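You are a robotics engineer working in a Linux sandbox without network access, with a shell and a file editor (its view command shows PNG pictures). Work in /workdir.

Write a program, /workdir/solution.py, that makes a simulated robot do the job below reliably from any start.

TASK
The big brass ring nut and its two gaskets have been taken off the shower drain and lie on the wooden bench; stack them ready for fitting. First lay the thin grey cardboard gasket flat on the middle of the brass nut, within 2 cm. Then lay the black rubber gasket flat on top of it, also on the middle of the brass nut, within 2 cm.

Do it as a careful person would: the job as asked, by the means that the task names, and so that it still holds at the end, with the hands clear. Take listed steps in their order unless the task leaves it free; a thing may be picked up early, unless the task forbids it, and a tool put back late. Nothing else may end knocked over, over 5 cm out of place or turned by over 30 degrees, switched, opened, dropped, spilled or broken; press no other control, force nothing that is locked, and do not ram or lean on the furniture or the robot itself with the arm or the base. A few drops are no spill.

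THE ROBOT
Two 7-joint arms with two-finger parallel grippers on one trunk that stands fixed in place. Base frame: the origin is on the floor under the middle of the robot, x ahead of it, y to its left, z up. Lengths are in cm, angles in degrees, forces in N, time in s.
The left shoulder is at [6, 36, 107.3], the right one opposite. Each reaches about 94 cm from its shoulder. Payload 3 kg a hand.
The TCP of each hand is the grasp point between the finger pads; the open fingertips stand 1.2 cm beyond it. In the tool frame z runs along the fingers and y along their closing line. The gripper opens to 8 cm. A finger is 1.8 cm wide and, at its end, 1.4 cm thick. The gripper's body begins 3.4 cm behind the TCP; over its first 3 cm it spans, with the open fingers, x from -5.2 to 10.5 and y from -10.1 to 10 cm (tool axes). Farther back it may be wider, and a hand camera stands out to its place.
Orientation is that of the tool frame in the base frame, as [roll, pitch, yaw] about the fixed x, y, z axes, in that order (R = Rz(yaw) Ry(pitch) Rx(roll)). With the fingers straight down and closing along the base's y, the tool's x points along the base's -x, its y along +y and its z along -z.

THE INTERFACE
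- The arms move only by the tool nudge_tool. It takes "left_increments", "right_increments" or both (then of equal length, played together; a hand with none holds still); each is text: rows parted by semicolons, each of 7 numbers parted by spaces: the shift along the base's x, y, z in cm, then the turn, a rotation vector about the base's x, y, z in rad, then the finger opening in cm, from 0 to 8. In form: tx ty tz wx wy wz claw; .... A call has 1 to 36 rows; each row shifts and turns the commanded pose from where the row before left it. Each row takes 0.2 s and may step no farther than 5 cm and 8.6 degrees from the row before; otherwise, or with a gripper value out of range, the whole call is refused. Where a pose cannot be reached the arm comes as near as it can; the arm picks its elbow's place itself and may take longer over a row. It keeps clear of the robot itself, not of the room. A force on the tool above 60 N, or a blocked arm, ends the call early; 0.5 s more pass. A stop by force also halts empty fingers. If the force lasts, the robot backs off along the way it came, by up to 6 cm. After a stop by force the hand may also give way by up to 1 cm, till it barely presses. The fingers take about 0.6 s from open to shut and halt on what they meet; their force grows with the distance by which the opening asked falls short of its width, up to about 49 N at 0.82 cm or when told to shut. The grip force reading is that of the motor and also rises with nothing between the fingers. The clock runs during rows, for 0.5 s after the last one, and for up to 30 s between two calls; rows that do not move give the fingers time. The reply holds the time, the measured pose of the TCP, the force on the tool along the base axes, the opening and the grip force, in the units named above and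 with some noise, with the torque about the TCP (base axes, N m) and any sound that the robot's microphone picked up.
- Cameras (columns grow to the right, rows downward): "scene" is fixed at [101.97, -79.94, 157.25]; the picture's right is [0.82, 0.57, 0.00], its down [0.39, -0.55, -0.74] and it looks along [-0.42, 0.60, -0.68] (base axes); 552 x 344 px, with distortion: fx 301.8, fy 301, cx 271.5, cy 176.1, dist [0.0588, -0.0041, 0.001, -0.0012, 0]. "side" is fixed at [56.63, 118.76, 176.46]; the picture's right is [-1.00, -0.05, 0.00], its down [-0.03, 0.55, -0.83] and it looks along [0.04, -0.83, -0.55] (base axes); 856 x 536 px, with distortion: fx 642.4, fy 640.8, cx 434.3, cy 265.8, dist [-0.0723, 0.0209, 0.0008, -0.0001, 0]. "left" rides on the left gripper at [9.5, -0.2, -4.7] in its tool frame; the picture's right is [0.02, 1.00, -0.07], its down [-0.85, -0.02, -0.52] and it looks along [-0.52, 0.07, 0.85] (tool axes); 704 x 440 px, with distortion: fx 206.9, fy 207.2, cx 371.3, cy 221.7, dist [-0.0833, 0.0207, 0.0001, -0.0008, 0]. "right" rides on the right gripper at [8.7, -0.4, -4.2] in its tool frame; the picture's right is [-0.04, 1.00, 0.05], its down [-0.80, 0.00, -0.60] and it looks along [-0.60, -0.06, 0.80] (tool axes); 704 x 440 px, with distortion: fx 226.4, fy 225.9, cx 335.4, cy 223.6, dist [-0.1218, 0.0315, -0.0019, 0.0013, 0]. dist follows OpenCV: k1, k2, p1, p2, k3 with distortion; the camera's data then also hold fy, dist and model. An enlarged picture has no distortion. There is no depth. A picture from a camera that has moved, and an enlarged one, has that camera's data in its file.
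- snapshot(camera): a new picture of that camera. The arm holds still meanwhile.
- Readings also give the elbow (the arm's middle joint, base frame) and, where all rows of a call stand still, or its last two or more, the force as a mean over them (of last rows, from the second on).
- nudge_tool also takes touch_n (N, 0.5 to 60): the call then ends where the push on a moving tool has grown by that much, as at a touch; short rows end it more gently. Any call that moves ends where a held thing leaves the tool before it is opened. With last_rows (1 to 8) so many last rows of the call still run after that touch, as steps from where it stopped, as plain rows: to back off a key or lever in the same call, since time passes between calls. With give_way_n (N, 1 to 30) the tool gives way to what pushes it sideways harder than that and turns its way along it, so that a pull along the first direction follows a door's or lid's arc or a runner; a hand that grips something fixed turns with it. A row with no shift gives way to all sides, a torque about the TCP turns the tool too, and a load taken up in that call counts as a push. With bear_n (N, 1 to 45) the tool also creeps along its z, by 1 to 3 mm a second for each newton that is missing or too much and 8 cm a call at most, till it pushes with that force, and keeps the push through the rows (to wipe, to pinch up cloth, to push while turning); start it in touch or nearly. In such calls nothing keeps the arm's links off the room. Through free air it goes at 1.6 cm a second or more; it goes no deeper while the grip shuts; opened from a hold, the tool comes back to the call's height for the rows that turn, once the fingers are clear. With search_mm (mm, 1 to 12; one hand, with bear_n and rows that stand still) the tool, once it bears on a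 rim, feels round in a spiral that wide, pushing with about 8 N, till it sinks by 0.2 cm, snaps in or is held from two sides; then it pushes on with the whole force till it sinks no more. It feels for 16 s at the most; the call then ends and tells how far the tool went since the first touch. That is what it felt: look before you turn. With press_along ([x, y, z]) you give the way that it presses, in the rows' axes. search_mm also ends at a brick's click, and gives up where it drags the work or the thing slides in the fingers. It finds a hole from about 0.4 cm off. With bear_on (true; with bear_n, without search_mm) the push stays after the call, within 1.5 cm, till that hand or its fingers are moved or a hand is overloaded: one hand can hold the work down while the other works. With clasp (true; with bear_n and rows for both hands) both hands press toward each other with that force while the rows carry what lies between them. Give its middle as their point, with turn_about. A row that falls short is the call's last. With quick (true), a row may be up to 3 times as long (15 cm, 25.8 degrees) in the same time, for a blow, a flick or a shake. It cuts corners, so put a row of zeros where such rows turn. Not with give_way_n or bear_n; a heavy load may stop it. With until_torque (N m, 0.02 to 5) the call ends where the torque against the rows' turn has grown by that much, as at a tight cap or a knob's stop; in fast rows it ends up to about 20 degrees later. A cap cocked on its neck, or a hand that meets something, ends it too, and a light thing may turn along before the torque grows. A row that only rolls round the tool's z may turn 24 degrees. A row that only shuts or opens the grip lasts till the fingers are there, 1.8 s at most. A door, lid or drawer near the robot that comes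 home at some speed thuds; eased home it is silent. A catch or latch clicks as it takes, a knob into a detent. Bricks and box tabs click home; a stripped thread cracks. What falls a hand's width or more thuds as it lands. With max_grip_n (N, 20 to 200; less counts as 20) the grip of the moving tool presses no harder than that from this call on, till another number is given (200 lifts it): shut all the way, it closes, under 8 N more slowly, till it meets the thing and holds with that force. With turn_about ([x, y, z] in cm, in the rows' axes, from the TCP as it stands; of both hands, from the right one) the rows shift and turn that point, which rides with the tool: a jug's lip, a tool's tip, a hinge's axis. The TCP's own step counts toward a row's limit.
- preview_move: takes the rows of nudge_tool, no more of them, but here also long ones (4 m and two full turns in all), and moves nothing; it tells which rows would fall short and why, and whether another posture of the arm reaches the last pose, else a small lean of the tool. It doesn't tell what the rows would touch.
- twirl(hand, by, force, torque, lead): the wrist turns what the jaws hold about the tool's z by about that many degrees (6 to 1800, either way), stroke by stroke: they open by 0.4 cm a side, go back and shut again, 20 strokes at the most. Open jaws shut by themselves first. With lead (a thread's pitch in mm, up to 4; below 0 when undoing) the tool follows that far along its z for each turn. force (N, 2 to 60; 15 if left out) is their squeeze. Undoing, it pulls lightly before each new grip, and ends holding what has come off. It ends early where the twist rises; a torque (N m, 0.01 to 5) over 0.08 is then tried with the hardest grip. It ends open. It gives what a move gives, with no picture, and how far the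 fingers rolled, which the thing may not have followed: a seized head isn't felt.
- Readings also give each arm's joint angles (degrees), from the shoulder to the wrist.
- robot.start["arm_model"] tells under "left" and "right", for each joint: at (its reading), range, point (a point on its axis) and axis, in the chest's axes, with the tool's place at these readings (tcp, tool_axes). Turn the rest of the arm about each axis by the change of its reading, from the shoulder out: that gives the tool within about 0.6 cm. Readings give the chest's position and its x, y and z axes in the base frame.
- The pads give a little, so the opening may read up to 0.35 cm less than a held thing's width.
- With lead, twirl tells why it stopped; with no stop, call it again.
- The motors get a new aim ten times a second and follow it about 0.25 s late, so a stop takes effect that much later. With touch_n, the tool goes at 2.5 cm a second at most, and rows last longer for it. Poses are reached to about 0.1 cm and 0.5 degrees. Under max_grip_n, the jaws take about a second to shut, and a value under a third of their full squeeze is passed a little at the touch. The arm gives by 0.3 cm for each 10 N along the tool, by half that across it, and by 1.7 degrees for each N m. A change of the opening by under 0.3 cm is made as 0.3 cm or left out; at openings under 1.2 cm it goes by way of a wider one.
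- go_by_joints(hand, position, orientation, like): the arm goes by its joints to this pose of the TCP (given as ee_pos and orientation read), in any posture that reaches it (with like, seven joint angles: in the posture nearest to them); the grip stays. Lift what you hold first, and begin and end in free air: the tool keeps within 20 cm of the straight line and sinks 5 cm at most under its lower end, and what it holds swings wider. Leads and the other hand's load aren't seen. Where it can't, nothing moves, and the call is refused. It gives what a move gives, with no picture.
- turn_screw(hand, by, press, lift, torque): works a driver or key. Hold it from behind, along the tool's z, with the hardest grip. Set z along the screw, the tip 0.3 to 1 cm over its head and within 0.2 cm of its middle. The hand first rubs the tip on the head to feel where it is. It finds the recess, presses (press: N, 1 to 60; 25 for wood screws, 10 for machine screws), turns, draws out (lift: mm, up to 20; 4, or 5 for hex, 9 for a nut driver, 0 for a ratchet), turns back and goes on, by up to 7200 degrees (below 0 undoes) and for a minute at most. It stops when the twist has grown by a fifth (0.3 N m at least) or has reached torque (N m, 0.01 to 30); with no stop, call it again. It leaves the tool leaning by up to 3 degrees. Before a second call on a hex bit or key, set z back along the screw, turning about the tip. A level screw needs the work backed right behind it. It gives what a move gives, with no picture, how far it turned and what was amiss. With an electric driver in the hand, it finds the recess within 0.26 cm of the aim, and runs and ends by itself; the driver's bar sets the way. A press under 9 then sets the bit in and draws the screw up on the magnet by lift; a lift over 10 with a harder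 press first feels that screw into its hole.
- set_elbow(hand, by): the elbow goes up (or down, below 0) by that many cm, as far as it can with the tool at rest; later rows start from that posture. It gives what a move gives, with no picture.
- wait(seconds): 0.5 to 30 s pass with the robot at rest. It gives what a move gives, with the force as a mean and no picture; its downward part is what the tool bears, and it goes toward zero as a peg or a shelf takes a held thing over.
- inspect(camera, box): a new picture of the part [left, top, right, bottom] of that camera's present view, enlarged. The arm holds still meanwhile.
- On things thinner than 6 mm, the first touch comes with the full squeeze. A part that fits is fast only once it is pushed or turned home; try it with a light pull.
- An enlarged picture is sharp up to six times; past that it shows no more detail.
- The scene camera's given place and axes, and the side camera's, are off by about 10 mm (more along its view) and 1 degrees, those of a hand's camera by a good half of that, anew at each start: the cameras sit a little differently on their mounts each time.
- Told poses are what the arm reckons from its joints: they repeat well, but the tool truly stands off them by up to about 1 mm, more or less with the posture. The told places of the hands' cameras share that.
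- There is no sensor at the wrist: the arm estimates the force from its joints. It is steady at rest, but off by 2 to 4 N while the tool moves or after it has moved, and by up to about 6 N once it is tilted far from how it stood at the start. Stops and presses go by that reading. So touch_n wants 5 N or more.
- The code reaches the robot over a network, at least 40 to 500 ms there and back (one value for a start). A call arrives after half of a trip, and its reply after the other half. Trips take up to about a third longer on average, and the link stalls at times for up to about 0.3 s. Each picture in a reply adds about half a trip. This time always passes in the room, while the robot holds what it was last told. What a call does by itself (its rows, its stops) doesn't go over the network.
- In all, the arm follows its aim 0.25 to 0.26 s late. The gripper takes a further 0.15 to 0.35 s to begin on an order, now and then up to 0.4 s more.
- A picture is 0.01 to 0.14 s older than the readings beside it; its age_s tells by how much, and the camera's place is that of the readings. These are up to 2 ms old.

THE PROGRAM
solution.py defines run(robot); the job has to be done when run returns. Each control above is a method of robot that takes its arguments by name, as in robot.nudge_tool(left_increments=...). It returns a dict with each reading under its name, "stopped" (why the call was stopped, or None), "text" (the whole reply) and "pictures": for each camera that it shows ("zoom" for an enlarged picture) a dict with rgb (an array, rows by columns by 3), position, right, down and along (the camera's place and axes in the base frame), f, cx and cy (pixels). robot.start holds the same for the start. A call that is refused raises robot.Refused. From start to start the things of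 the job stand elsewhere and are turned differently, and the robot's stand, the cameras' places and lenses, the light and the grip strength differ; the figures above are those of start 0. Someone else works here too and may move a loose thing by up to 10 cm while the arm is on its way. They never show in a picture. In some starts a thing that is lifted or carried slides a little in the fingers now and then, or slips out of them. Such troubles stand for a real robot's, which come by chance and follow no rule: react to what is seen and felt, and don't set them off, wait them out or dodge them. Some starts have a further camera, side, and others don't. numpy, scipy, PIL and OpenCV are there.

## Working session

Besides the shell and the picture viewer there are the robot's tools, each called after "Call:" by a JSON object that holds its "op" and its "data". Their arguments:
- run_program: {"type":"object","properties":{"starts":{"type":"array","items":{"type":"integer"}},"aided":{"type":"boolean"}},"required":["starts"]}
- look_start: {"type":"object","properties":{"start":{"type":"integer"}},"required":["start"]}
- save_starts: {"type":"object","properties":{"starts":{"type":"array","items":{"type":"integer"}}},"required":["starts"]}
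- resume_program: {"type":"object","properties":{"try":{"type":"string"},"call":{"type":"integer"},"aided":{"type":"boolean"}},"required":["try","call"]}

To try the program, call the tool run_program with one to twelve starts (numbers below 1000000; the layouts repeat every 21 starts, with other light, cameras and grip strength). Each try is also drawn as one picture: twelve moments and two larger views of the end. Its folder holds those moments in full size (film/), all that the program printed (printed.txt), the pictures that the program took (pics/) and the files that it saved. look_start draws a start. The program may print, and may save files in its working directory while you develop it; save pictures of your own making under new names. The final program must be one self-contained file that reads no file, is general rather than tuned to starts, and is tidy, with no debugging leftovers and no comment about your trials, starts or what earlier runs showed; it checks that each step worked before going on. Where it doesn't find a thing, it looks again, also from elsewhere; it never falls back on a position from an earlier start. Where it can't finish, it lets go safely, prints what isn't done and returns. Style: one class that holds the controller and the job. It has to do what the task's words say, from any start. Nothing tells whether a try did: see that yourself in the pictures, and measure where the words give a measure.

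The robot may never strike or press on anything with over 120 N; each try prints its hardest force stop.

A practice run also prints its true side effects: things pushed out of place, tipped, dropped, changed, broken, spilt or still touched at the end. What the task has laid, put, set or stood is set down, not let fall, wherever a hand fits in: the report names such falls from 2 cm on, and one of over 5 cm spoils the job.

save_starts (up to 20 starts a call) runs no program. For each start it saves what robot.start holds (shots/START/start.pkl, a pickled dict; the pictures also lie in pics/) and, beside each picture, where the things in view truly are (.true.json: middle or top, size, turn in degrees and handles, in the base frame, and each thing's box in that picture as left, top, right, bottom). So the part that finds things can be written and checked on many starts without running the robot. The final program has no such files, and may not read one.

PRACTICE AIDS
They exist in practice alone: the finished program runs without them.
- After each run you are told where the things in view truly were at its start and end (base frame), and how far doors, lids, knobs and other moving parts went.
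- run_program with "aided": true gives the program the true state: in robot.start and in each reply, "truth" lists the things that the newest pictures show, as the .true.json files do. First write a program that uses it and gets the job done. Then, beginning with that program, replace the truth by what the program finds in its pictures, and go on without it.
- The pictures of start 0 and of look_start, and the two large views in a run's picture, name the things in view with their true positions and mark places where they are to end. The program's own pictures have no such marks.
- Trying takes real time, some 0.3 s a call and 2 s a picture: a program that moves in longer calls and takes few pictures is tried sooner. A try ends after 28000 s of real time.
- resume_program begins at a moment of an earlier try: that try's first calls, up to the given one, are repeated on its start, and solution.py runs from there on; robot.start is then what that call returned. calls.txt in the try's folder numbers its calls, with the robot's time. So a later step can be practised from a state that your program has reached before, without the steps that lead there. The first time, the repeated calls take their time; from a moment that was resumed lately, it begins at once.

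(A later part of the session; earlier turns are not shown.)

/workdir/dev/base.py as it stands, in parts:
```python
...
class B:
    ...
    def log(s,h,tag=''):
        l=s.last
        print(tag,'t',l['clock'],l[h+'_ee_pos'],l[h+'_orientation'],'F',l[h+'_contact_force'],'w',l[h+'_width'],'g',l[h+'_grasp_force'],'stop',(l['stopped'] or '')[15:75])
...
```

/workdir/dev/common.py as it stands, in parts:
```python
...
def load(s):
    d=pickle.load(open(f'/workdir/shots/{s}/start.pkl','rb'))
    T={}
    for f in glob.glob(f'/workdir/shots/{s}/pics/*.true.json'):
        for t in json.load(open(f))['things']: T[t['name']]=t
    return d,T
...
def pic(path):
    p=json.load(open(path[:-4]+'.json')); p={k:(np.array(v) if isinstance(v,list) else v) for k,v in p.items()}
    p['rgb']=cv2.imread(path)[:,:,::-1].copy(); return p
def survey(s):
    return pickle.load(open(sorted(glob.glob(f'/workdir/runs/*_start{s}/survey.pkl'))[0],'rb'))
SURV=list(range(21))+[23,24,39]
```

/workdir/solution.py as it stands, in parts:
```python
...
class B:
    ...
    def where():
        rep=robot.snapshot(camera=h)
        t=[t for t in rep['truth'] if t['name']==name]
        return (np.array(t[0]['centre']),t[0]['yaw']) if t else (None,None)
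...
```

View /workdir/dev/m.png

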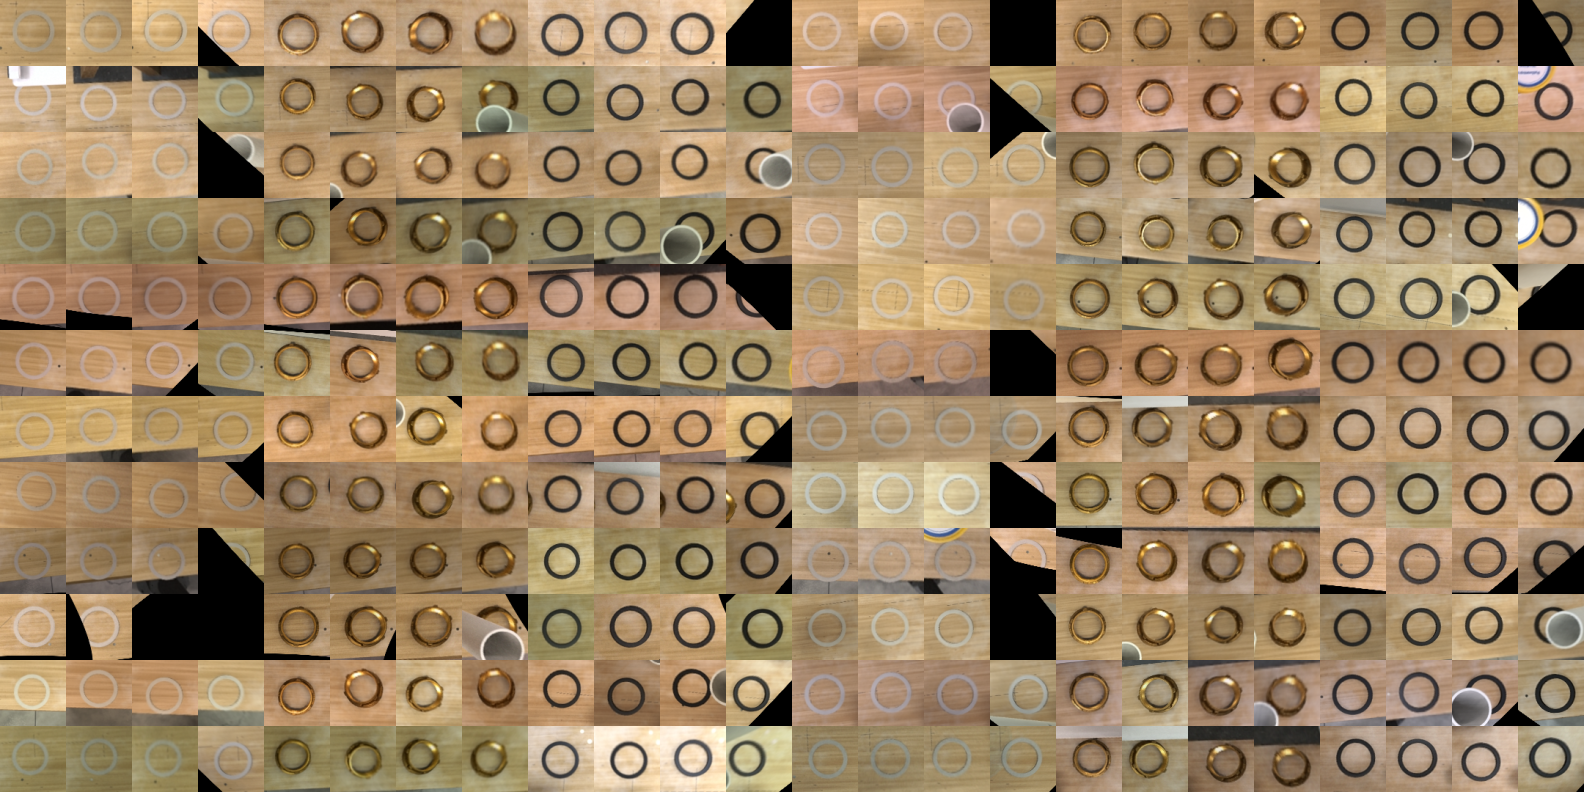

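View /workdir/dev/m0.png

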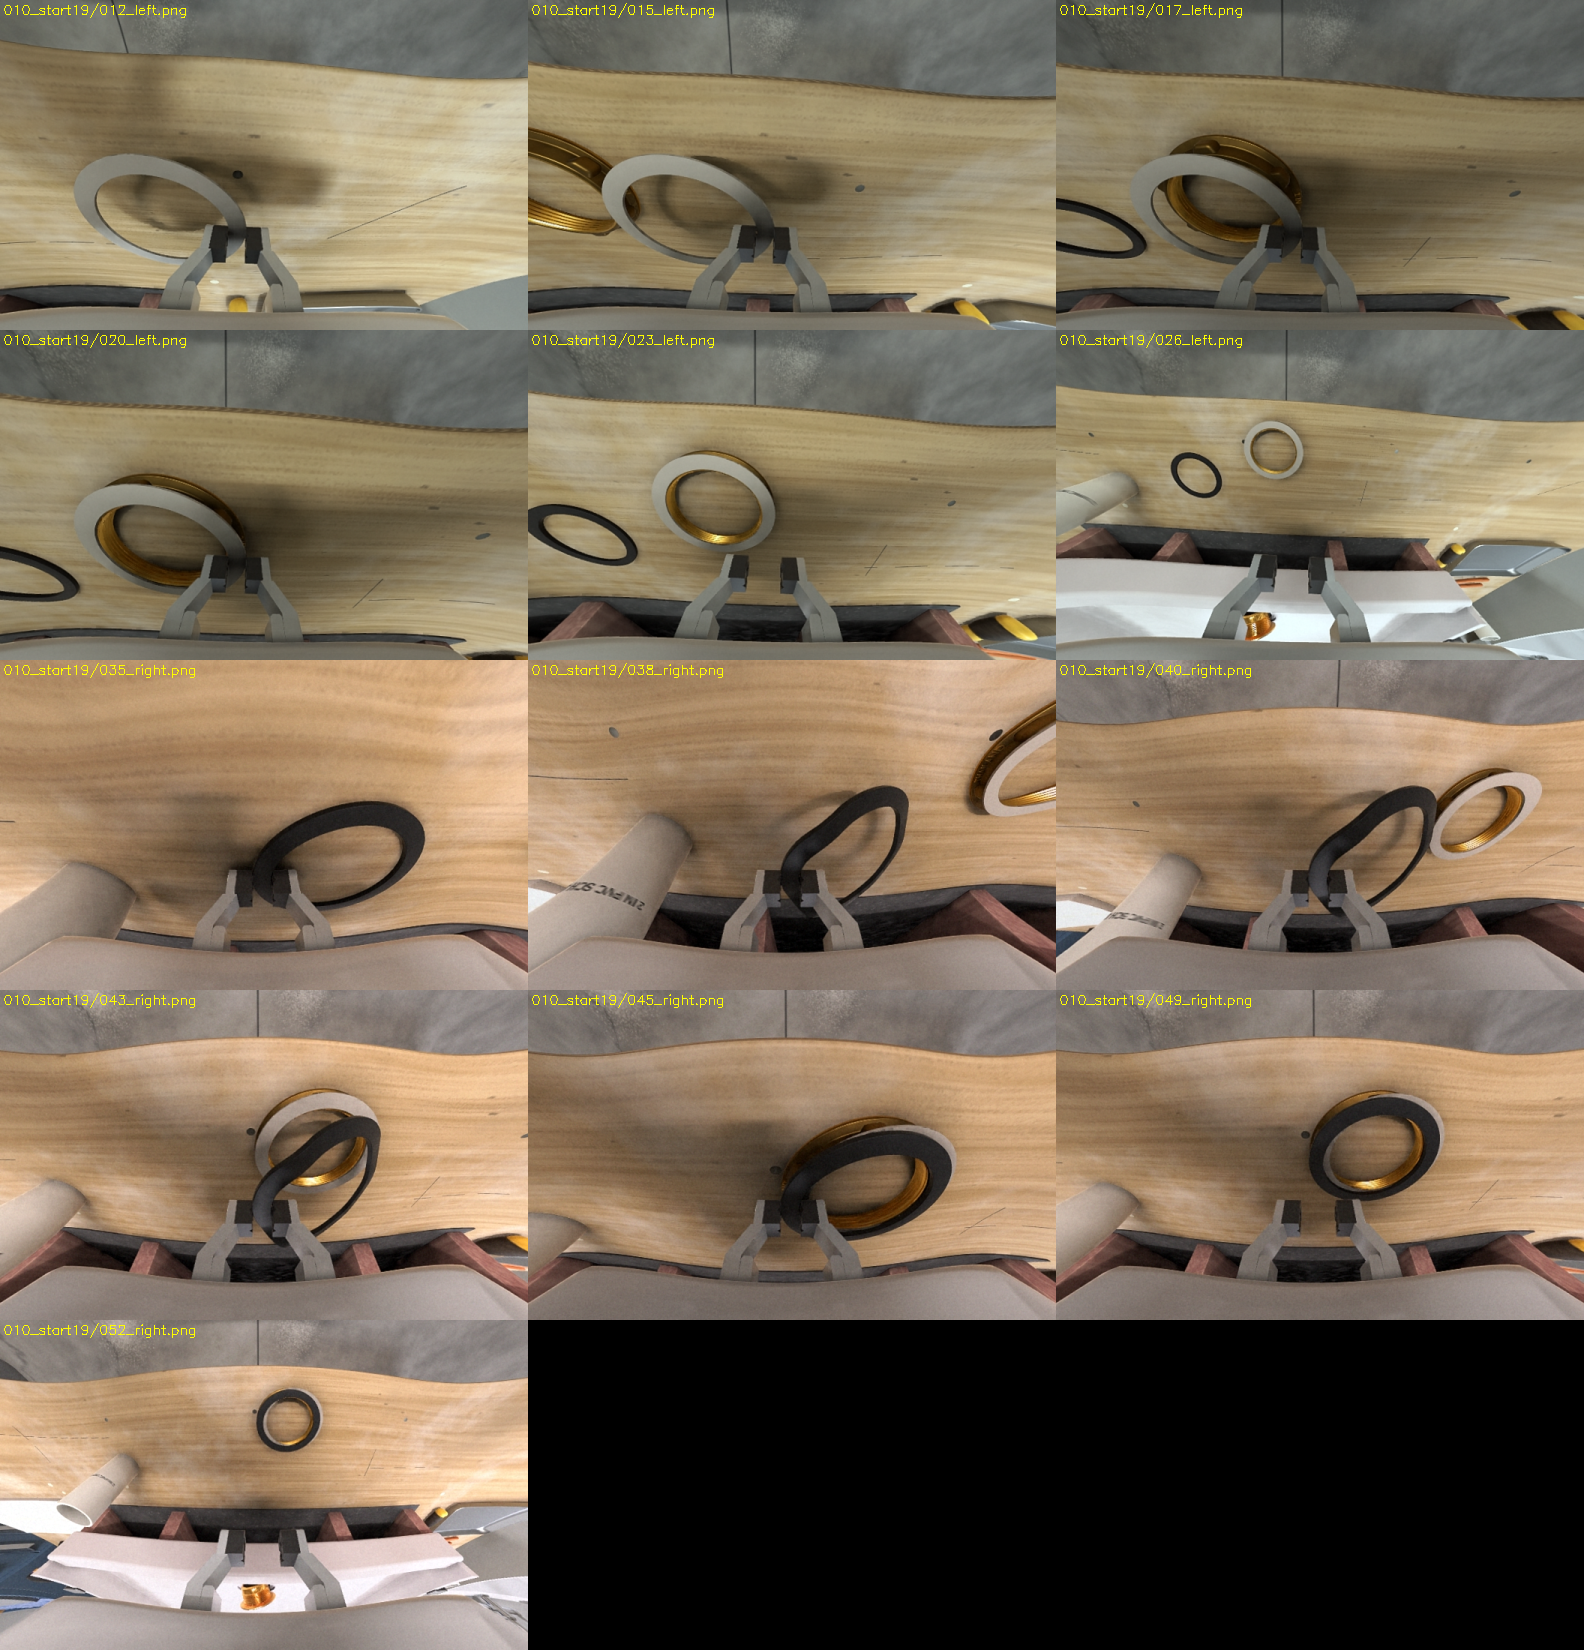

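```bash
cd /workdir; cat > dev/vis.py <<'E'
import itertools

import cv2
import numpy as np
from scipy import ndimage, optimize, sparse
from scipy.sparse.csgraph import dijkstra
from scipy.spatial.transform import Rotation

CARD, NUT, RUBBER = "cardboard gasket", "brass nut", "rubber gasket"
RINGS = (CARD, NUT, RUBBER)
# Proportions of the rings, in outer radii.
WALL, MIDLINE, NUT_HEIGHT = 0.215, 0.89, 0.243


def project(pic, points):
    """Pixels of base-frame points; far outside the picture for what the camera cannot see."""
    ray = np.asarray(points, float) - pic["position"]
    depth = ray @ pic["along"]
    ahead = depth > 0.35 * np.linalg.norm(ray, axis=-1)
    depth = np.where(ahead, depth, np.inf)
    x, y = ray @ pic["right"] / depth, ray @ pic["down"] / depth
    k1, k2, p1, p2, k3 = pic["dist"]
    r2 = x * x + y * y
    k = 1 + r2 * (k1 + r2 * (k2 + r2 * k3))
    u = pic["cx"] + pic["f"] * (x * k + 2 * p1 * x * y + p2 * (r2 + 2 * x * x))
    v = pic["cy"] + pic["fy"] * (y * k + p1 * (r2 + 2 * y * y) + 2 * p2 * x * y)
    return np.where(ahead[..., None], np.stack([u, v], -1).clip(-9e3, 9e3), -9e3).astype(np.float32)


def colours(pic, points):
    """Colours seen at a 2-D array of points, and where the camera sees them at all."""
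    uv = project(pic, points)
    rgb = cv2.remap(pic["rgb"], uv, None, cv2.INTER_LINEAR)
    return rgb, cv2.remap(pic["clear"], uv, None, cv2.INTER_NEAREST) > 0


def plane(xs, ys, z):
    return np.stack(np.broadcast_arrays(xs[:, None], ys[None, :], z), -1)
E
cat > dev/v3.py <<'E'
import sys; sys.path.insert(0,'dev')
from common import survey,SURV
from vis import *
N={'cardboard gasket':0,'brass lock nut':1,'flat rubber gasket':2}
np.set_printoptions(precision=2,suppress=True,linewidth=200)
a=np.linspace(0,2*np.pi,48,endpoint=False)
out={n:[] for n in N}; wood=[]
for s in SURV:
    S=survey(s)
    for n in N:
        t=S['T'][n]; c=np.array(t['centre']); R=t['size'][0]/2
        for v in sorted(S['views'],key=lambda v:np.linalg.norm(np.array(v['pic']['position'])-c))[:4]:
            p={k:np.array(x) if isinstance(x,list) else x for k,x in v['pic'].items()}; p['clear']=np.ones(p['rgb'].shape[:2],np.uint8)
            g=np.arange(-10,10.01,0.2); rgb,ok=colours(p,plane(c[0]+g,c[1]+g,c[2]))
            if ok.mean()<0.99: continue
            bg=cv2.medianBlur(rgb,41).astype(float); L=np.log((rgb+8.)/(bg+8))
            b=L[...,2]-L[...,:2].mean(-1); f=[b,-L[...,2],-L[...,0]][N[n]]
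            rr=np.hypot(*np.meshgrid(g,g))[15:-15,15:-15]; k=(abs(rr-0.89*R)<0.35).astype(np.float32); k/=k.sum()
            sc=cv2.filter2D(f.astype(np.float32),-1,k)[40:61,40:61]; i,j=np.unravel_index(sc.argmax(),sc.shape)
            X,Y=np.meshgrid(g-g[40+i],g-g[40+j],indexing='ij'); m=abs(np.hypot(X,Y)-0.89*R)<0.35
            Q=rgb/bg; yl=((rgb[...,0]*.5+rgb[...,1]*.5-rgb[...,2]))/bg[...,:2].mean(-1)
            lb=Q[...,2]-Q[...,:2].mean(-1)
            out[n].append([*np.percentile(L[...,0][m],[20,50,80]),*np.percentile(L[...,2][m],[20,50,80]),*np.percentile(b[m],[20,50,80]),*np.percentile(lb[m],[20,50,80])])
            wood.append(bg[50,50])
for n in N:
    print(n,'cols: logR 20/50/80, logB, blueness, lin blueness'); print(np.percentile(out[n],[0,5,50,95,100],axis=0))
w=np.array(wood); print(np.percentile(np.c_[w,np.log(w[:,2]/np.sqrt(w[:,0]*w[:,1])),np.log(w[:,0]/w[:,1])],[0,5,50,95,100],axis=0))
E
python3 dev/v3.py
```

```text
cardboard gasket cols: logR 20/50/80, logB, blueness, lin blueness
[[-0.08 -0.06 -0.05  0.12  0.17  0.21  0.03  0.15  0.18  0.04  0.18  0.21]
 [-0.07 -0.05 -0.04  0.13  0.18  0.24  0.14  0.18  0.21  0.16  0.21  0.26]
 [-0.02 -0.    0.01  0.25  0.29  0.31  0.21  0.24  0.26  0.26  0.3   0.33]
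 [ 0.02  0.03  0.05  0.31  0.34  0.37  0.27  0.3   0.32  0.33  0.39  0.43]
 [ 0.03  0.05  0.06  0.33  0.38  0.41  0.32  0.33  0.34  0.4   0.44  0.48]]
brass lock nut cols: logR 20/50/80, logB, blueness, lin blueness
[[-1.01 -0.67 -0.35 -1.82 -1.32 -0.87 -0.9  -0.69 -0.51 -0.47 -0.33 -0.26]
 [-0.95 -0.58 -0.32 -1.76 -1.22 -0.81 -0.84 -0.62 -0.43 -0.39 -0.3  -0.23]
 [-0.76 -0.45 -0.18 -1.41 -0.96 -0.56 -0.64 -0.44 -0.29 -0.29 -0.23 -0.18]
 [-0.62 -0.26  0.02 -1.14 -0.68 -0.2  -0.46 -0.28 -0.06 -0.22 -0.16 -0.06]
 [-0.58 -0.16  0.15 -1.   -0.46  0.1  -0.35 -0.24 -0.02 -0.19 -0.14 -0.02]]
flat rubber gasket cols: logR 20/50/80, logB, blueness, lin blueness
[[-1.64 -1.59 -1.52 -1.47 -1.36 -1.28  0.    0.11  0.2  -0.    0.02  0.05]
 [-1.51 -1.46 -1.41 -1.3  -1.2  -1.1   0.05  0.16  0.24  0.    0.03  0.05]
 [-1.34 -1.25 -1.12 -1.03 -0.9  -0.8   0.19  0.27  0.32  0.05  0.08  0.11]
 [-1.03 -0.94 -0.78 -0.74 -0.6  -0.45  0.26  0.33  0.37  0.09  0.13  0.17]
 [-0.82 -0.75  0.01 -0.51 -0.39  0.02  0.33  0.37  0.41  0.11  0.17  0.21]]
[[ 96.    83.    53.    -0.58   0.06]
 [125.2  102.2   74.1   -0.52   0.09]
 [165.   140.   101.    -0.4    0.17]
 [211.9  180.   144.    -0.27   0.27]
 [245.   220.   187.    -0.21   0.34]]/workdir/dev/v3.py:21: RuntimeWarning: invalid value encountered in divide
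  Q=rgb/bg; yl=((rgb[...,0]*.5+rgb[...,1]*.5-rgb[...,2]))/bg[...,:2].mean(-1)
```

```bash
cd /workdir; cat >> dev/vis.py <<'E'


def unit(angle):
    return np.stack([np.cos(angle), np.sin(angle)], -1)


def hand_mask(pic, tcp, axes, width):
    """1 where the hand's own fingers and body leave its camera's view clear."""
    clear = np.ones(pic["rgb"].shape[:2], np.uint8)
    gap = width / 2
    parts = [[(x, side * y, z) for x in (-1.5, 1.5)
              for y, z in ((gap - .6, 1.9), (gap + 2, 1.9), (gap - .6, -3.4), (gap + 3.6, -3.4))]
             for side in (-1, 1)]
    parts.append([(x, y, z) for x in (-5, 2) for y in range(-8, 9, 2) for z in (-2.9, -4.5)])
    for part in parts:
        uv = project(pic, tcp + axes.apply(part))
        uv = uv[uv[:, 0] > -8e3]
        if len(uv) > 2:
            cv2.fillConvexPoly(clear, cv2.convexHull(uv.astype(np.int32)), 0)
    return clear


def wood_colour(rgb, seen):
    """The bench is by far the largest yellowish surface."""
    pixels = rgb[seen][::7].astype(float)
    yellow = pixels[:, :2].mean(1) - pixels[:, 2]
    return np.median(pixels[yellow >= min(0.7 * np.percentile(yellow, 90), yellow.max())], 0)


def against(rgb, ground):
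    """How much bluer and how much darker colours are than the ground, as log ratios."""
    ratio = np.log((rgb + np.float32(8)) / (np.float32(ground) + 8))
    return ratio[..., 2] - (ratio[..., 0] + ratio[..., 1]) / 2, -ratio[..., 0]


def ramp(value, low, high):
    return np.clip((value - low) / (high - low), 0, 1)


def ring_evidence(rgb, seen, wood):
    """For each ring, how much every pixel of a top view looks like it."""
    blue, dark = against(rgb, wood)
    bare = seen & (abs(blue) < 0.2) & (dark < 0.6)
    ground = cv2.medianBlur(np.where(bare[..., None], rgb, np.uint8(wood)), 35)
    blue, dark = against(cv2.GaussianBlur(rgb, (0, 0), 0.7), ground)
    return {CARD: seen * ramp(blue, 0.03, 0.19) * ramp(dark, 0.65, 0.4),
            NUT: seen * ramp(blue, -0.05, -0.28),
            RUBBER: seen * ramp(blue, -0.15, 0.05) * ramp(dark, 0.4, 0.85)}


def trace_wall(evidence, seen, middle, radius):
    """Middle line of a ring's wall near a guessed circle; all in pixels of the top view."""
    angle = np.linspace(0, 2 * np.pi, SPOKES, endpoint=False)
    waves = np.c_[np.ones(SPOKES), unit(angle), unit(2 * angle)]
    across = np.linspace(-0.42, 0.42, 43) * radius
    guess = np.full(SPOKES, radius)
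    for _ in range(3):
        at = np.moveaxis(middle + (guess[:, None] + across)[..., None] * unit(angle)[:, None], -1, 0)
        cut = ndimage.map_coordinates(evidence, at, order=1)
        hidden = ndimage.map_coordinates(seen, at[..., 8:-8], order=0).min(1) == 0
        peak = cut[:, 10:-10].max(1)
        mass = np.maximum(cut - 0.4 * peak[:, None], 0) + 1e-9
        found = guess + mass @ across / mass.sum(1)
        good = ~hidden & (peak > 0.35) & (cut[:, [0, -1]].max(1) < 0.7 * peak)
        if good.sum() < 0.35 * SPOKES:
            return None
        guess = waves @ optimize.least_squares(
            lambda c: np.r_[(waves @ c - found)[good], 0.5 * c[3:]], [radius, 0, 0, 0, 0], loss="soft_l1").x
    good &= abs(found - guess) < 0.12 * radius
    return (middle + found[:, None] * unit(angle))[good]


SPOKES, PIXEL = 48, 0.2


def sight_rings(pic, z, radii):
    """Best match of each ring in a picture: its score and the rays to its wall, in camera axes."""
    eye = pic["position"]
    span = np.arange(-1, 1, PIXEL / (reach := min(55, 14 + 1.3 * (eye[2] - z)))) * reach
    rgb, seen = colours(pic, plane(eye[0] + span, eye[1] + span, z))
    pic["wood"] = wood_colour(rgb, seen)
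    axes = np.array([pic["right"], pic["down"], pic["along"]])
    sights = {}
    for kind, evidence in ring_evidence(rgb, seen, pic["wood"]).items():
        best = (0, None, None)
        for radius in np.array(radii) / PIXEL:
            size = int(1.35 * radius)
            r = np.hypot(*np.mgrid[-size:size + 1, -size:size + 1]) / radius
            wall, inside, outside = abs(r - MIDLINE) < WALL / 2, abs(r - 0.5) < 0.12, abs(r - 1.24) < 0.1
            score = cv2.filter2D(evidence, -1, wall / wall.sum() - 0.8 * inside / inside.sum()
                                 - 0.5 * outside / outside.sum(), borderType=cv2.BORDER_CONSTANT)
            if score.max() > best[0]:
                best = (score.max(), np.unravel_index(score.argmax(), score.shape), radius)
        if best[0] > 0.2:
            line = trace_wall(evidence, seen, np.array(best[1]), MIDLINE * best[2])
            if line is not None:
                rays = np.c_[span[0] + PIXEL * line, np.full(len(line), z - eye[2])]
                sights[kind] = (best[0], rays @ axes.T)
    return sights
E
cat > dev/prep.py <<'E'
import sys; sys.path.insert(0,'/workdir/dev')
import numpy as np
from scipy.spatial.transform import Rotation
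TN={'cardboard gasket':'cardboard gasket','brass nut':'brass lock nut','rubber gasket':'flat rubber gasket'}
def prep(v,M,width=0.5):
    p={k:np.array(x) if isinstance(x,(list,tuple)) else x for k,x in v['pic'].items()}
    p['clear']=M.hand_mask(p,np.array(v['pos']),Rotation.from_euler('xyz',v['ori'],degrees=True),width); p['hand']=v['cam']
    return p
E
cat > dev/v4.py <<'E'
import sys,time; sys.path.insert(0,'dev')
from common import survey,SURV
import vis; from vis import *; from prep import *
np.set_printoptions(precision=2,suppress=True,linewidth=200)
tp={k:[] for k in RINGS}; fp={k:[] for k in RINGS}; ims=[]
t0=time.time()
for s in SURV:
    S=survey(s); z=S['T']['cardboard gasket']['foot_top_z'][0]; R=S['T']['cardboard gasket']['size'][0]/2; cnt={k:0 for k in RINGS}
    for i,v in enumerate(S['views']):
        p=prep(v,vis); si=sight_rings(p,z,[R*.95,R,R*1.05])
        if i in (4,5) and s<12: im=p['rgb'].copy(); im[p['clear']==0,1]//=2; ims.append(cv2.resize(im[:,:,::-1],(352,220)))
        for k,(sc,rays) in si.items():
            P=p['position']+rays@np.array([p['right'],p['down'],p['along']]); c=np.array(S['T'][TN[k]]['centre'])
            A=np.c_[2*P[:,:2],np.ones(len(P))]; q=np.linalg.lstsq(A,(P[:,:2]**2).sum(1),rcond=None)[0]; r=np.hypot(*(P[:,:2]-q[:2]).T)
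            e=np.linalg.norm(q[:2]-c[:2])
            if e<4: tp[k].append([sc,len(rays),r.mean()/R,r.std(),e]); cnt[k]+=1
            else: fp[k].append([sc,len(rays),r.mean()/R,r.std(),s,i,*q[:2]])
    print(s,list(cnt.values()),end='; ')
print(time.time()-t0)
for k in RINGS:
    print(k); print(np.percentile(tp[k],[0,5,25,50,95,100],axis=0)); f=np.array(fp[k]); print(len(f)); 
    if len(f): print(f[np.argsort(-f[:,0])][:8])
cv2.imwrite('dev/m.png',np.vstack([np.hstack(ims[i:i+4]) for i in range(0,24,4)]))
E
python3 dev/v4.py
```

```text
0 [9, 10, 6]; 1 [6, 8, 9]; 2 [6, 10, 10]; 3 [8, 10, 10]; 4 [8, 9, 7]; 5 [9, 10, 9]; 6 [9, 10, 7]; 7 [10, 9, 7]; 8 [7, 8, 10]; 9 [4, 9, 9]; 10 [9, 10, 8]; 11 [8, 10, 7]; 12 [6, 9, 11]; 13 [7, 9, 7]; 14 [9, 10, 10]; 15 [10, 8, 8]; 16 [10, 10, 5]; 17 [6, 10, 9]; 18 [9, 10, 8]; 19 [6, 10, 10]; 20 [8, 8, 7]; 23 [6, 10, 10]; 24 [8, 10, 10]; 39 [9, 11, 8]; 40.82551169395447
cardboard gasket
[[ 0.37 18.    0.85  0.01  0.07]
 [ 0.65 32.3   0.86  0.01  0.23]
 [ 0.86 46.5   0.88  0.02  0.44]
 [ 0.92 48.    0.89  0.03  0.66]
 [ 0.97 48.    0.93  0.11  1.86]
 [ 0.99 48.    0.95  0.17  2.79]]
41
[[  0.73  48.     0.8    0.13  18.     9.    62.95 -55.64]
 [  0.73  38.     0.88   0.17   2.     3.    79.62 -41.53]
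 [  0.72  36.     0.95   0.36  19.    11.    73.78 -38.41]
 [  0.69  47.     0.81   0.19   2.     9.    61.69 -16.48]
 [  0.68  48.     0.8    0.23  16.     9.    60.18 -35.13]
 [  0.66  31.     0.93   0.29  11.     9.    69.54  -4.29]
 [  0.64  39.     0.83   0.17   2.    11.    61.94 -37.1 ]
 [  0.61  48.     0.91   0.24  10.     7.    66.62 -42.78]]
brass nut
[[ 0.33 20.    0.65  0.02  0.08]
 [ 0.6  30.35  0.82  0.03  0.21]
 [ 0.87 45.    0.84  0.07  0.48]
 [ 0.91 47.    0.86  0.1   0.78]
 [ 0.99 48.    0.9   0.18  1.8 ]
 [ 1.   48.    0.91  0.7   2.99]]
9
[[  0.35  41.     1.39   0.13   8.     5.    83.42 -18.2 ]
 [  0.34  33.     1.42   0.2    8.     7.    83.65  -8.45]
 [  0.34  22.     1.3    0.05  15.     0.    89.62 -24.66]
 [  0.31  34.     1.41   0.15  13.     9.    73.22  -0.25]
 [  0.3   43.     1.33   0.08   8.     9.    73.53 -13.78]
 [  0.28  22.     0.93   0.26   1.     1.    53.26 -42.11]
 [  0.28  41.     1.62   0.17  20.     2.    89.61  22.37]
 [  0.26  48.     1.57   0.06  20.    10.    76.08  29.17]]
rubber gasket
[[ 0.28 17.    0.75  0.01  0.07]
 [ 0.54 28.1   0.86  0.01  0.22]
 [ 0.81 48.    0.87  0.02  0.43]
 [ 0.88 48.    0.89  0.02  0.65]
 [ 0.94 48.    0.92  0.07  1.62]
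 [ 0.96 48.    0.93  0.34  2.93]]
38
[[  0.47  24.     1.01   0.39  23.     2.    83.08  48.61]
 [  0.46  25.     0.96   0.49  13.     2.    88.68  47.21]
 [  0.46  26.     1.25   0.65  10.     2.    90.62  37.24]
 [  0.44  24.     0.89   0.45   2.     2.    81.52  49.79]
 [  0.44  25.     0.89   0.39  11.     4.    88.09 -13.57]
 [  0.44  25.     0.89   0.59  39.     2.    87.02  47.25]
 [  0.43  25.     1.29   0.56  12.     7.    93.41 -38.83]
 [  0.43  23.     1.14   0.68  16.     2.    96.93  29.85]]
```

View /workdir/dev/m.png

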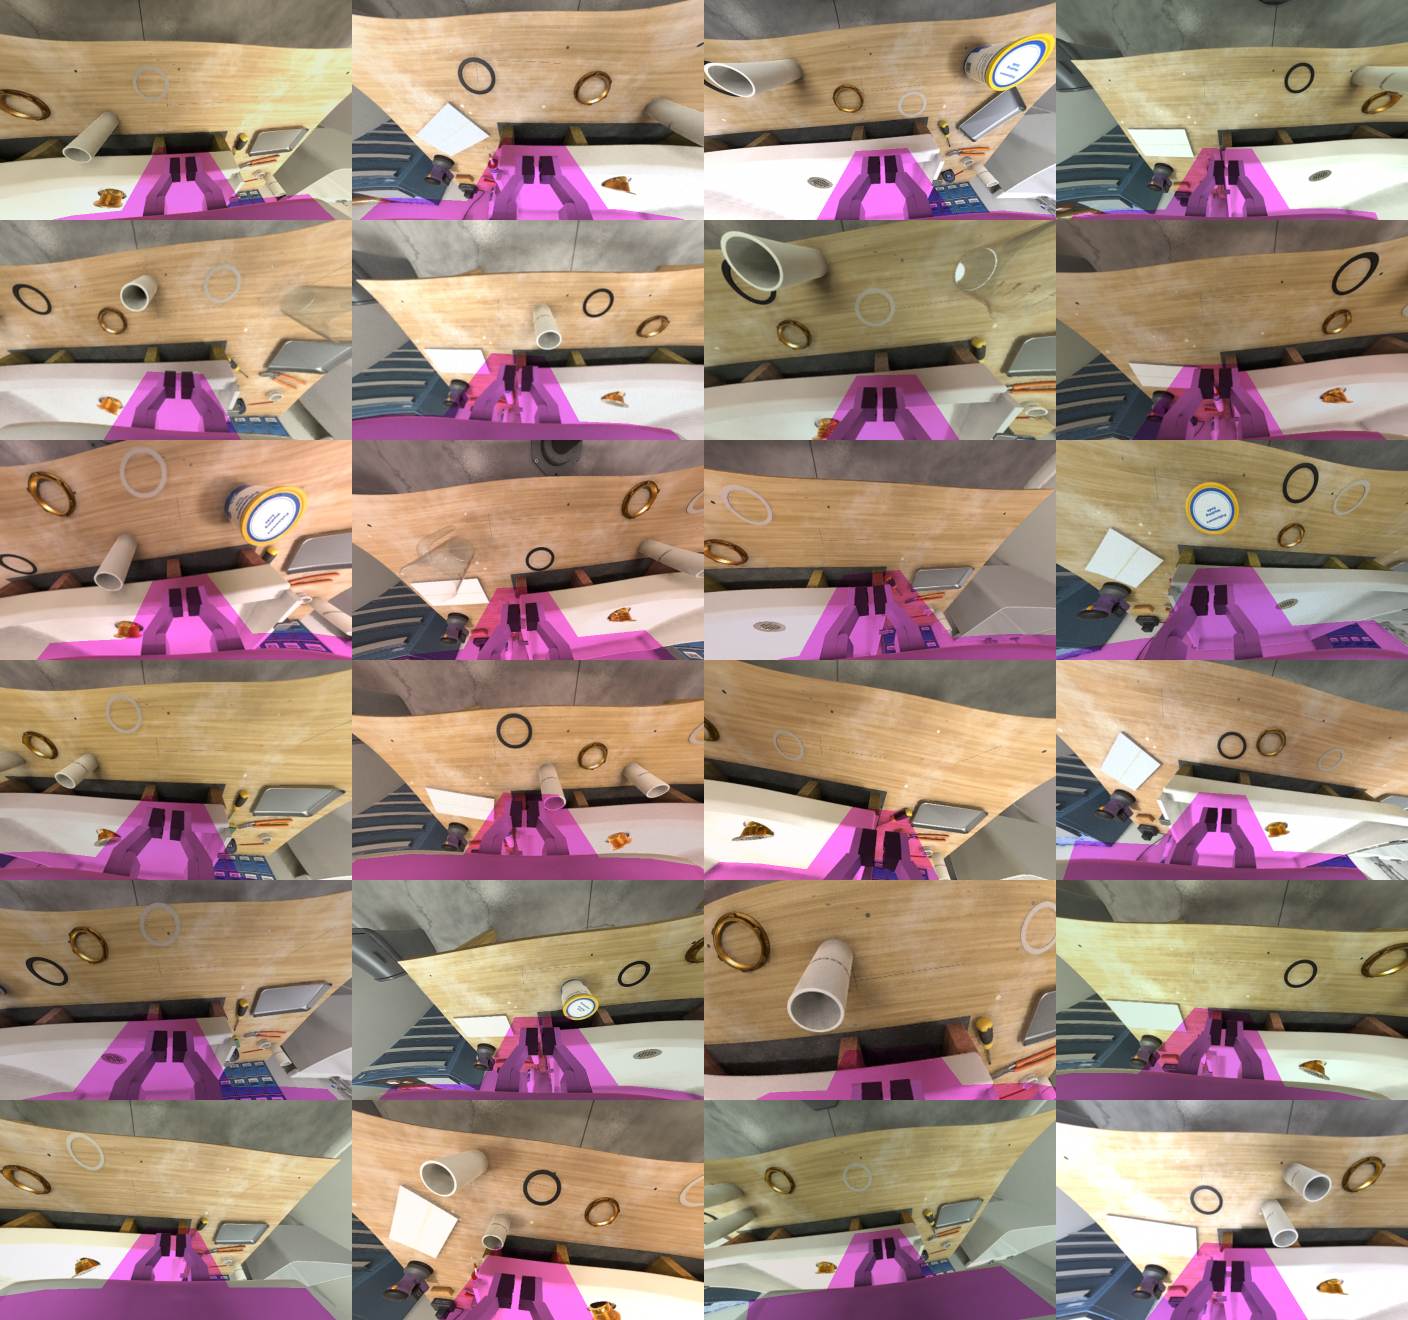

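```bash
cd /workdir; python3 - <<'E'
s=open('dev/vis.py').read()
s=s.replace('''    sights = {}
    for kind, evidence in ring_evidence''','''    blue, dark = against(rgb, pic["wood"])
    filled = cv2.blur(seen * np.maximum(ramp(blue, 0.08, 0.2), ramp(dark, 0.6, 0.9)), (27, 27))
    sights = {}
    for kind, evidence in ring_evidence''')
s=s.replace('''borderType=cv2.BORDER_CONSTANT)
''','''borderType=cv2.BORDER_CONSTANT) - 0.5 * filled
''')
s=s.replace("if best[0] > 0.2:","if best[0] > 0.3:")
s+='''

def corrected(pic, offset):
    """The picture with its camera shifted and turned by an offset in the camera's own axes."""
    axes = np.array([pic["right"], pic["down"], pic["along"]])
    right, down, along = Rotation.from_rotvec(offset[3:]).as_matrix().T @ axes
    return dict(pic, position=pic["position"] + offset[:3] @ axes, right=right, down=down, along=along)


def on_plane(pic, rays, point, normal=(0, 0, 1)):
    rays = rays @ np.array([pic["right"], pic["down"], pic["along"]])
    return pic["position"] + rays * ((point - pic["position"]) @ normal / (rays @ normal))[:, None]


def circle(points):
    """Middle and radius of the level circle through points."""
    xy = points[:, :2]
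    middle = np.linalg.lstsq(np.c_[2 * xy, np.ones(len(xy))], (xy ** 2).sum(1), rcond=None)[0][:2]
    return middle, np.linalg.norm(xy - middle, axis=1).mean()

SEEN_AT = {CARD: (0.89, 0.02), NUT: (0.85, 0.12), RUBBER: (0.89, 0.04)}
RADIUS = 5.35

def agree(views, heights):
    """The bench height at which the sightings agree best, and there each ring's place and witnesses."""
    best = (0, None, {})
    for z in heights:
        total, found = 0, {}
        for kind in RINGS:
            seen = [pic for pic in views if kind in pic["sights"]]
            if not seen:
                continue
            middles, radii = map(np.array, zip(*[circle(on_plane(pic, pic["sights"][kind][1], [0, 0, z])) for pic in seen]))
            weight = np.array([pic["sights"][kind][0] for pic in seen]) * np.exp(-(radii / MIDLINE - RADIUS) ** 2 / 3)
            apart = np.linalg.norm(middles[:, None] - middles, axis=2)
            support = np.exp(-apart ** 2 / 12) @ weight
            k = support.argmax()
            if support[k] > 0.55:
                total += support[k]
                found[kind] = (middles[k], [pic for pic, d in zip(seen, apart[k]) if d < 3.5])
        if total > best[0]:
            best = (total, z, found)
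    return best[1:]


def adjust(z, found):
    """Bench height, ring radius, ring places and the hand cameras' offsets that fit all sightings."""
    def split(v):
        return v[0], v[1], dict(zip(found, v[14:].reshape(-1, 2))), {"left": v[2:8], "right": v[8:14]}

    def errors(v):
        z, radius, places, offsets = split(v)
        out = [v[2:14] / np.tile([.5, .5, .5, .01, .01, .01], 2), [(radius - RADIUS) / 0.5]]
        for kind, (_, pics) in found.items():
            size, height = np.multiply(SEEN_AT[kind], radius)
            for pic in pics:
                wall = on_plane(corrected(pic, offsets[pic["hand"]]), pic["sights"][kind][1], [0, 0, z + height])
                out.append((np.linalg.norm(wall[:, :2] - places[kind], axis=1) - size) / (0.6 if kind == NUT else 0.15))
        return np.concatenate(out)

    first = np.concatenate([[z, RADIUS], np.zeros(12)] + [place for place, _ in found.values()])
    return split(optimize.least_squares(errors, first, loss="soft_l1", x_scale="jac").x)
'''
open('dev/vis.py','w').write(s)
E
cat > dev/v5.py <<'E'
import sys,time,pickle; sys.path.insert(0,'dev')
from common import survey,SURV
import vis; from vis import *; from prep import *
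np.set_printoptions(precision=2,suppress=True,linewidth=200)
for s in SURV:
    S=survey(s); zt=S['T']['cardboard gasket']['foot_top_z'][0]; Rt=S['T']['cardboard gasket']['size'][0]/2
    V=[prep(v,vis) for v in S['views']]; z0=min(S['start'][h+'_ee_pos'][2] for h in('left','right'))-22
    t0=time.time()
    for p in V[:2]: p['sights']=sight_rings(p,z0,RADIUS*1.07**np.arange(-4,5))
    z,f=agree(V[:2],np.arange(z0-14,z0+10,0.5)); z1,R1,pl,_=adjust(z,f)
    e1=[np.linalg.norm(pl[k]-S['T'][TN[k]]['centre'][:2]) if k in pl else -1 for k in RINGS]
    for p in V[2:]: p['sights']=sight_rings(p,z1,R1*1.06**np.arange(-2,3))
    z,f=agree(V,np.arange(z1-6,z1+6,0.5)); z,R,pl,off=adjust(z,f)
    print(s,'z0 %.1f first %.1f'%(z0-zt,z1-zt),np.array(e1),'| z %.2f R %.2f'%(z-zt,R-Rt),np.array([np.linalg.norm(pl[k]-S['T'][TN[k]]['centre'][:2]) for k in RINGS]),[len(f[k][1]) for k in RINGS],off['left'][:3],np.degrees(off['left'][3:]),'%.1fs'%(time.time()-t0))
    pickle.dump(dict(V=[corrected(p,off[p['hand']]) for p in V],z=z,R=R,pl=pl,T=S['T'],off=off),open(f'/tmp/cal{s}.pkl','wb'))
E
python3 dev/v5.py
```

```text
0 z0 -2.3 first -0.3 [0.18 0.53 0.37] | z -0.15 R 0.02 [0.18 0.19 0.12] [8, 10, 6] [ 0.11 -0.39 -0.59] [0.11 0.21 0.51] 3.3s
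1 z0 -2.5 first -0.6 [0.59 0.72 0.3 ] | z -0.65 R 0.01 [0.1  0.09 0.11] [6, 8, 9] [0.15 0.17 0.2 ] [-0.38  0.04 -0.61] 3.2s
2 z0 1.6 first -1.2 [0.27 0.34 0.27] | z -1.22 R -0.00 [0.08 0.15 0.12] [6, 10, 9] [-0.36  0.35  0.02] [-0.02  0.27 -0.06] 3.0s
3 z0 -2.3 first 0.5 [1.51 1.48 0.97] | z -0.31 R 0.00 [0.04 0.07 0.04] [8, 10, 10] [0.57 0.24 0.24] [ 0.49 -0.05 -0.22] 3.1s
4 z0 -1.1 first 0.1 [0.24 0.31 0.28] | z 0.24 R 0.02 [0.13 0.14 0.07] [8, 9, 7] [ 0.02  0.48 -0.03] [0.43 0.1  0.05] 3.1s
5 z0 -1.5 first -0.4 [1.11 1.23 1.22] | z -0.08 R 0.02 [0.22 0.09 0.21] [9, 10, 9] [ 0.41 -0.13 -0.58] [ 0.2  -0.38  0.12] 3.1s
6 z0 5.1 first -0.7 [0.57 0.47 0.52] | z -0.39 R 0.01 [0.04 0.08 0.09] [9, 10, 7] [ 0.48 -0.15  0.45] [-0.72 -0.29  0.25] 3.1s
7 z0 1.3 first 0.3 [ 0.54  0.43 -1.  ] | z 0.27 R 0.02 [0.03 0.06 0.08] [11, 9, 7] [-0.05  0.49  1.75] [-0.16 -0.34 -0.02] 3.1s
8 z0 -1.8 first -0.3 [0.33 0.3  0.14] | z -0.18 R -0.02 [0.06 0.05 0.09] [7, 8, 10] [-0.38 -0.17  0.23] [0.03 0.04 0.35] 3.0s
9 z0 -0.5 first 0.3 [1.   0.1  0.28] | z 0.05 R -0.01 [0.05 0.15 0.03] [4, 8, 9] [ 0.2  -0.15  0.62] [0.1  0.2  0.04] 3.1s
10 z0 1.3 first -0.8 [0.9  0.97 1.15] | z -0.49 R 0.01 [0.05 0.02 0.05] [9, 10, 8] [-0.02 -0.03 -1.21] [-0.27 -0.02 -0.31] 3.0s
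11 z0 -3.2 first -1.3 [0.95 0.85 1.16] | z -0.40 R -0.00 [0.01 0.07 0.05] [8, 10, 6] [-0.43 -0.21 -1.23] [ 0.15 -0.32 -0.17] 3.1s
12 z0 -1.1 first -0.1 [1.07 0.97 0.89] | z -0.02 R 0.03 [0.07 0.1  0.06] [6, 9, 11] [-0.8  -0.26  0.03] [0.51 0.   0.25] 3.1s
13 z0 -2.9 first 0.3 [0.39 0.48 0.28] | z 0.12 R -0.01 [0.03 0.02 0.02] [7, 9, 7] [0.07 0.38 0.51] [ 0.19  0.19 -0.32] 3.0s
14 z0 0.2 first 0.2 [0.68 0.66 0.67] | z -0.05 R 0.01 [0.01 0.02 0.04] [9, 10, 10] [0.08 0.12 0.17] [-0.34  0.1   0.12] 3.4s
15 z0 -1.4 first 0.2 [ 0.61  0.66 -1.  ] | z -0.10 R 0.01 [0.08 0.05 0.09] [10, 8, 8] [0.18 0.24 0.49] [0.53 0.27 0.89] 3.4s
16 z0 2.1 first 0.4 [0.98 0.7  1.12] | z -0.28 R 0.02 [0.11 0.14 0.12] [10, 10, 5] [0.24 0.04 0.02] [-0.45  0.13  0.28] 3.3s
17 z0 -1.5 first 0.8 [0.81 0.7  0.67] | z 0.65 R 0.01 [0.11 0.09 0.06] [6, 10, 9] [-0.37  0.49  0.72] [-0.37  0.19  0.33] 3.3s
18 z0 -0.9 first 0.2 [0.75 0.77 0.55] | z -0.27 R 0.04 [0.03 0.04 0.04] [9, 10, 8] [ 0.27  0.3  -0.12] [-0.1  -0.17  0.17] 3.3s
19 z0 -1.4 first -0.3 [0.78 0.14 0.09] | z -0.56 R 0.00 [0.07 0.07 0.05] [6, 10, 9] [ 0.23 -0.69 -0.53] [-0.15 -0.15  0.01] 3.2s
20 z0 4.7 first 0.6 [0.87 0.8  0.89] | z -0.07 R 0.02 [0.12 0.18 0.03] [8, 8, 7] [ 0.55 -0.22 -0.06] [-0.46  0.02  0.22] 3.1s
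23 z0 -1.9 first 0.6 [0.37 0.5  0.43] | z 0.10 R 0.01 [0.1  0.2  0.11] [6, 10, 9] [ 0.11 -0.06  0.22] [-0.43  0.17  0.58] 2.9s
24 z0 1.1 first -0.2 [0.32 0.61 0.39] | z -0.22 R 0.00 [0.09 0.11 0.12] [8, 10, 10] [-0.43 -0.13  0.3 ] [-0.41  0.43  0.02] 3.0s
39 z0 5.1 first -0.8 [0.29 0.09 0.38] | z -1.19 R 0.04 [0.07 0.1  0.03] [9, 10, 8] [ 0.09 -0.21 -0.08] [0.19 0.38 0.67] 3.2s
```

```bash
cd /workdir
cat > dev/v6.py <<'E'
import sys,time,pickle,warnings; sys.path.insert(0,'dev'); warnings.simplefilter('ignore')
from vis import *
rows=[]
for s in map(int,sys.argv[1:]):
    C=pickle.load(open(f'/tmp/cal{s}.pkl','rb')); V=C['V']; z=C['z']; xm=np.mean([p[0] for p in C['pl'].values()])
    xs=np.arange(xm-26,xm+30,0.5); ys=np.arange(-85,90,0.5)
    def feat(p,h):
        rgb,seen=colours(p,plane(xs,ys,z+h)); b,d=against(rgb,p['wood']); return np.where(seen,b,np.nan),np.where(seen,d,np.nan)
    def odd(b,d): return np.maximum(np.maximum(b,-b-0.08)/0.25,(d-0.35)/0.5)
    B0=np.array([feat(p,0)[0] for p in V]); O0=np.array([odd(*feat(p,0)) for p in V])
    def q(A,f):
        A=np.sort(A,0); n=np.isfinite(A).sum(0); return np.take_along_axis(A,(np.maximum(n-1,0)*f).round().astype(int)[None],0)[0]
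    ground=q(O0,0.25); gb=np.nan_to_num(q(B0,0.3),nan=0.3).astype(np.float32)
    col=q(np.array([odd(*feat(p,h)) for p in V for h in (1,3,5,7)]),0.2)
    E=[]
    for p in V:
        e=p['position']
        for h in (2,4,6,8,10):
            b=feat(p,h)[0]; G=e[:2]+(plane(xs,ys,0)[...,:2]-e[:2])*(e[2]-z)/(e[2]-z-h)
            g=ndimage.map_coordinates(gb,[(G[...,0]-xs[0])/.5,(G[...,1]-ys[0])/.5],order=1,cval=0.3)
            E.append(np.where(abs(g)<0.14,b-g,np.nan))
    ex=q(np.array(E),0.35)
    ims=[]
    for A in (ground,col,ex/0.12):
        im=cv2.applyColorMap((np.nan_to_num(A,nan=1).clip(0,1)*255).astype(np.uint8),cv2.COLORMAP_TURBO)
        for n,t in C['T'].items():
            if 'size' in t and t['size'][2]>8: cv2.circle(im,(int((t['centre'][1]-ys[0])*2+.5),int((t['centre'][0]-xs[0])*2+.5)),int(min(t['size'][:2])+2.5),(255,255,255),1)
        ims.append(im[::-1,::-1])
    rows.append(np.hstack(ims))
cv2.imwrite('dev/m.png',cv2.resize(np.vstack(rows),None,fx=1.5,fy=1.5))
E
python3 dev/v6.py 0 2 3 4 11 14 18 20
```

```text
(no output)
```

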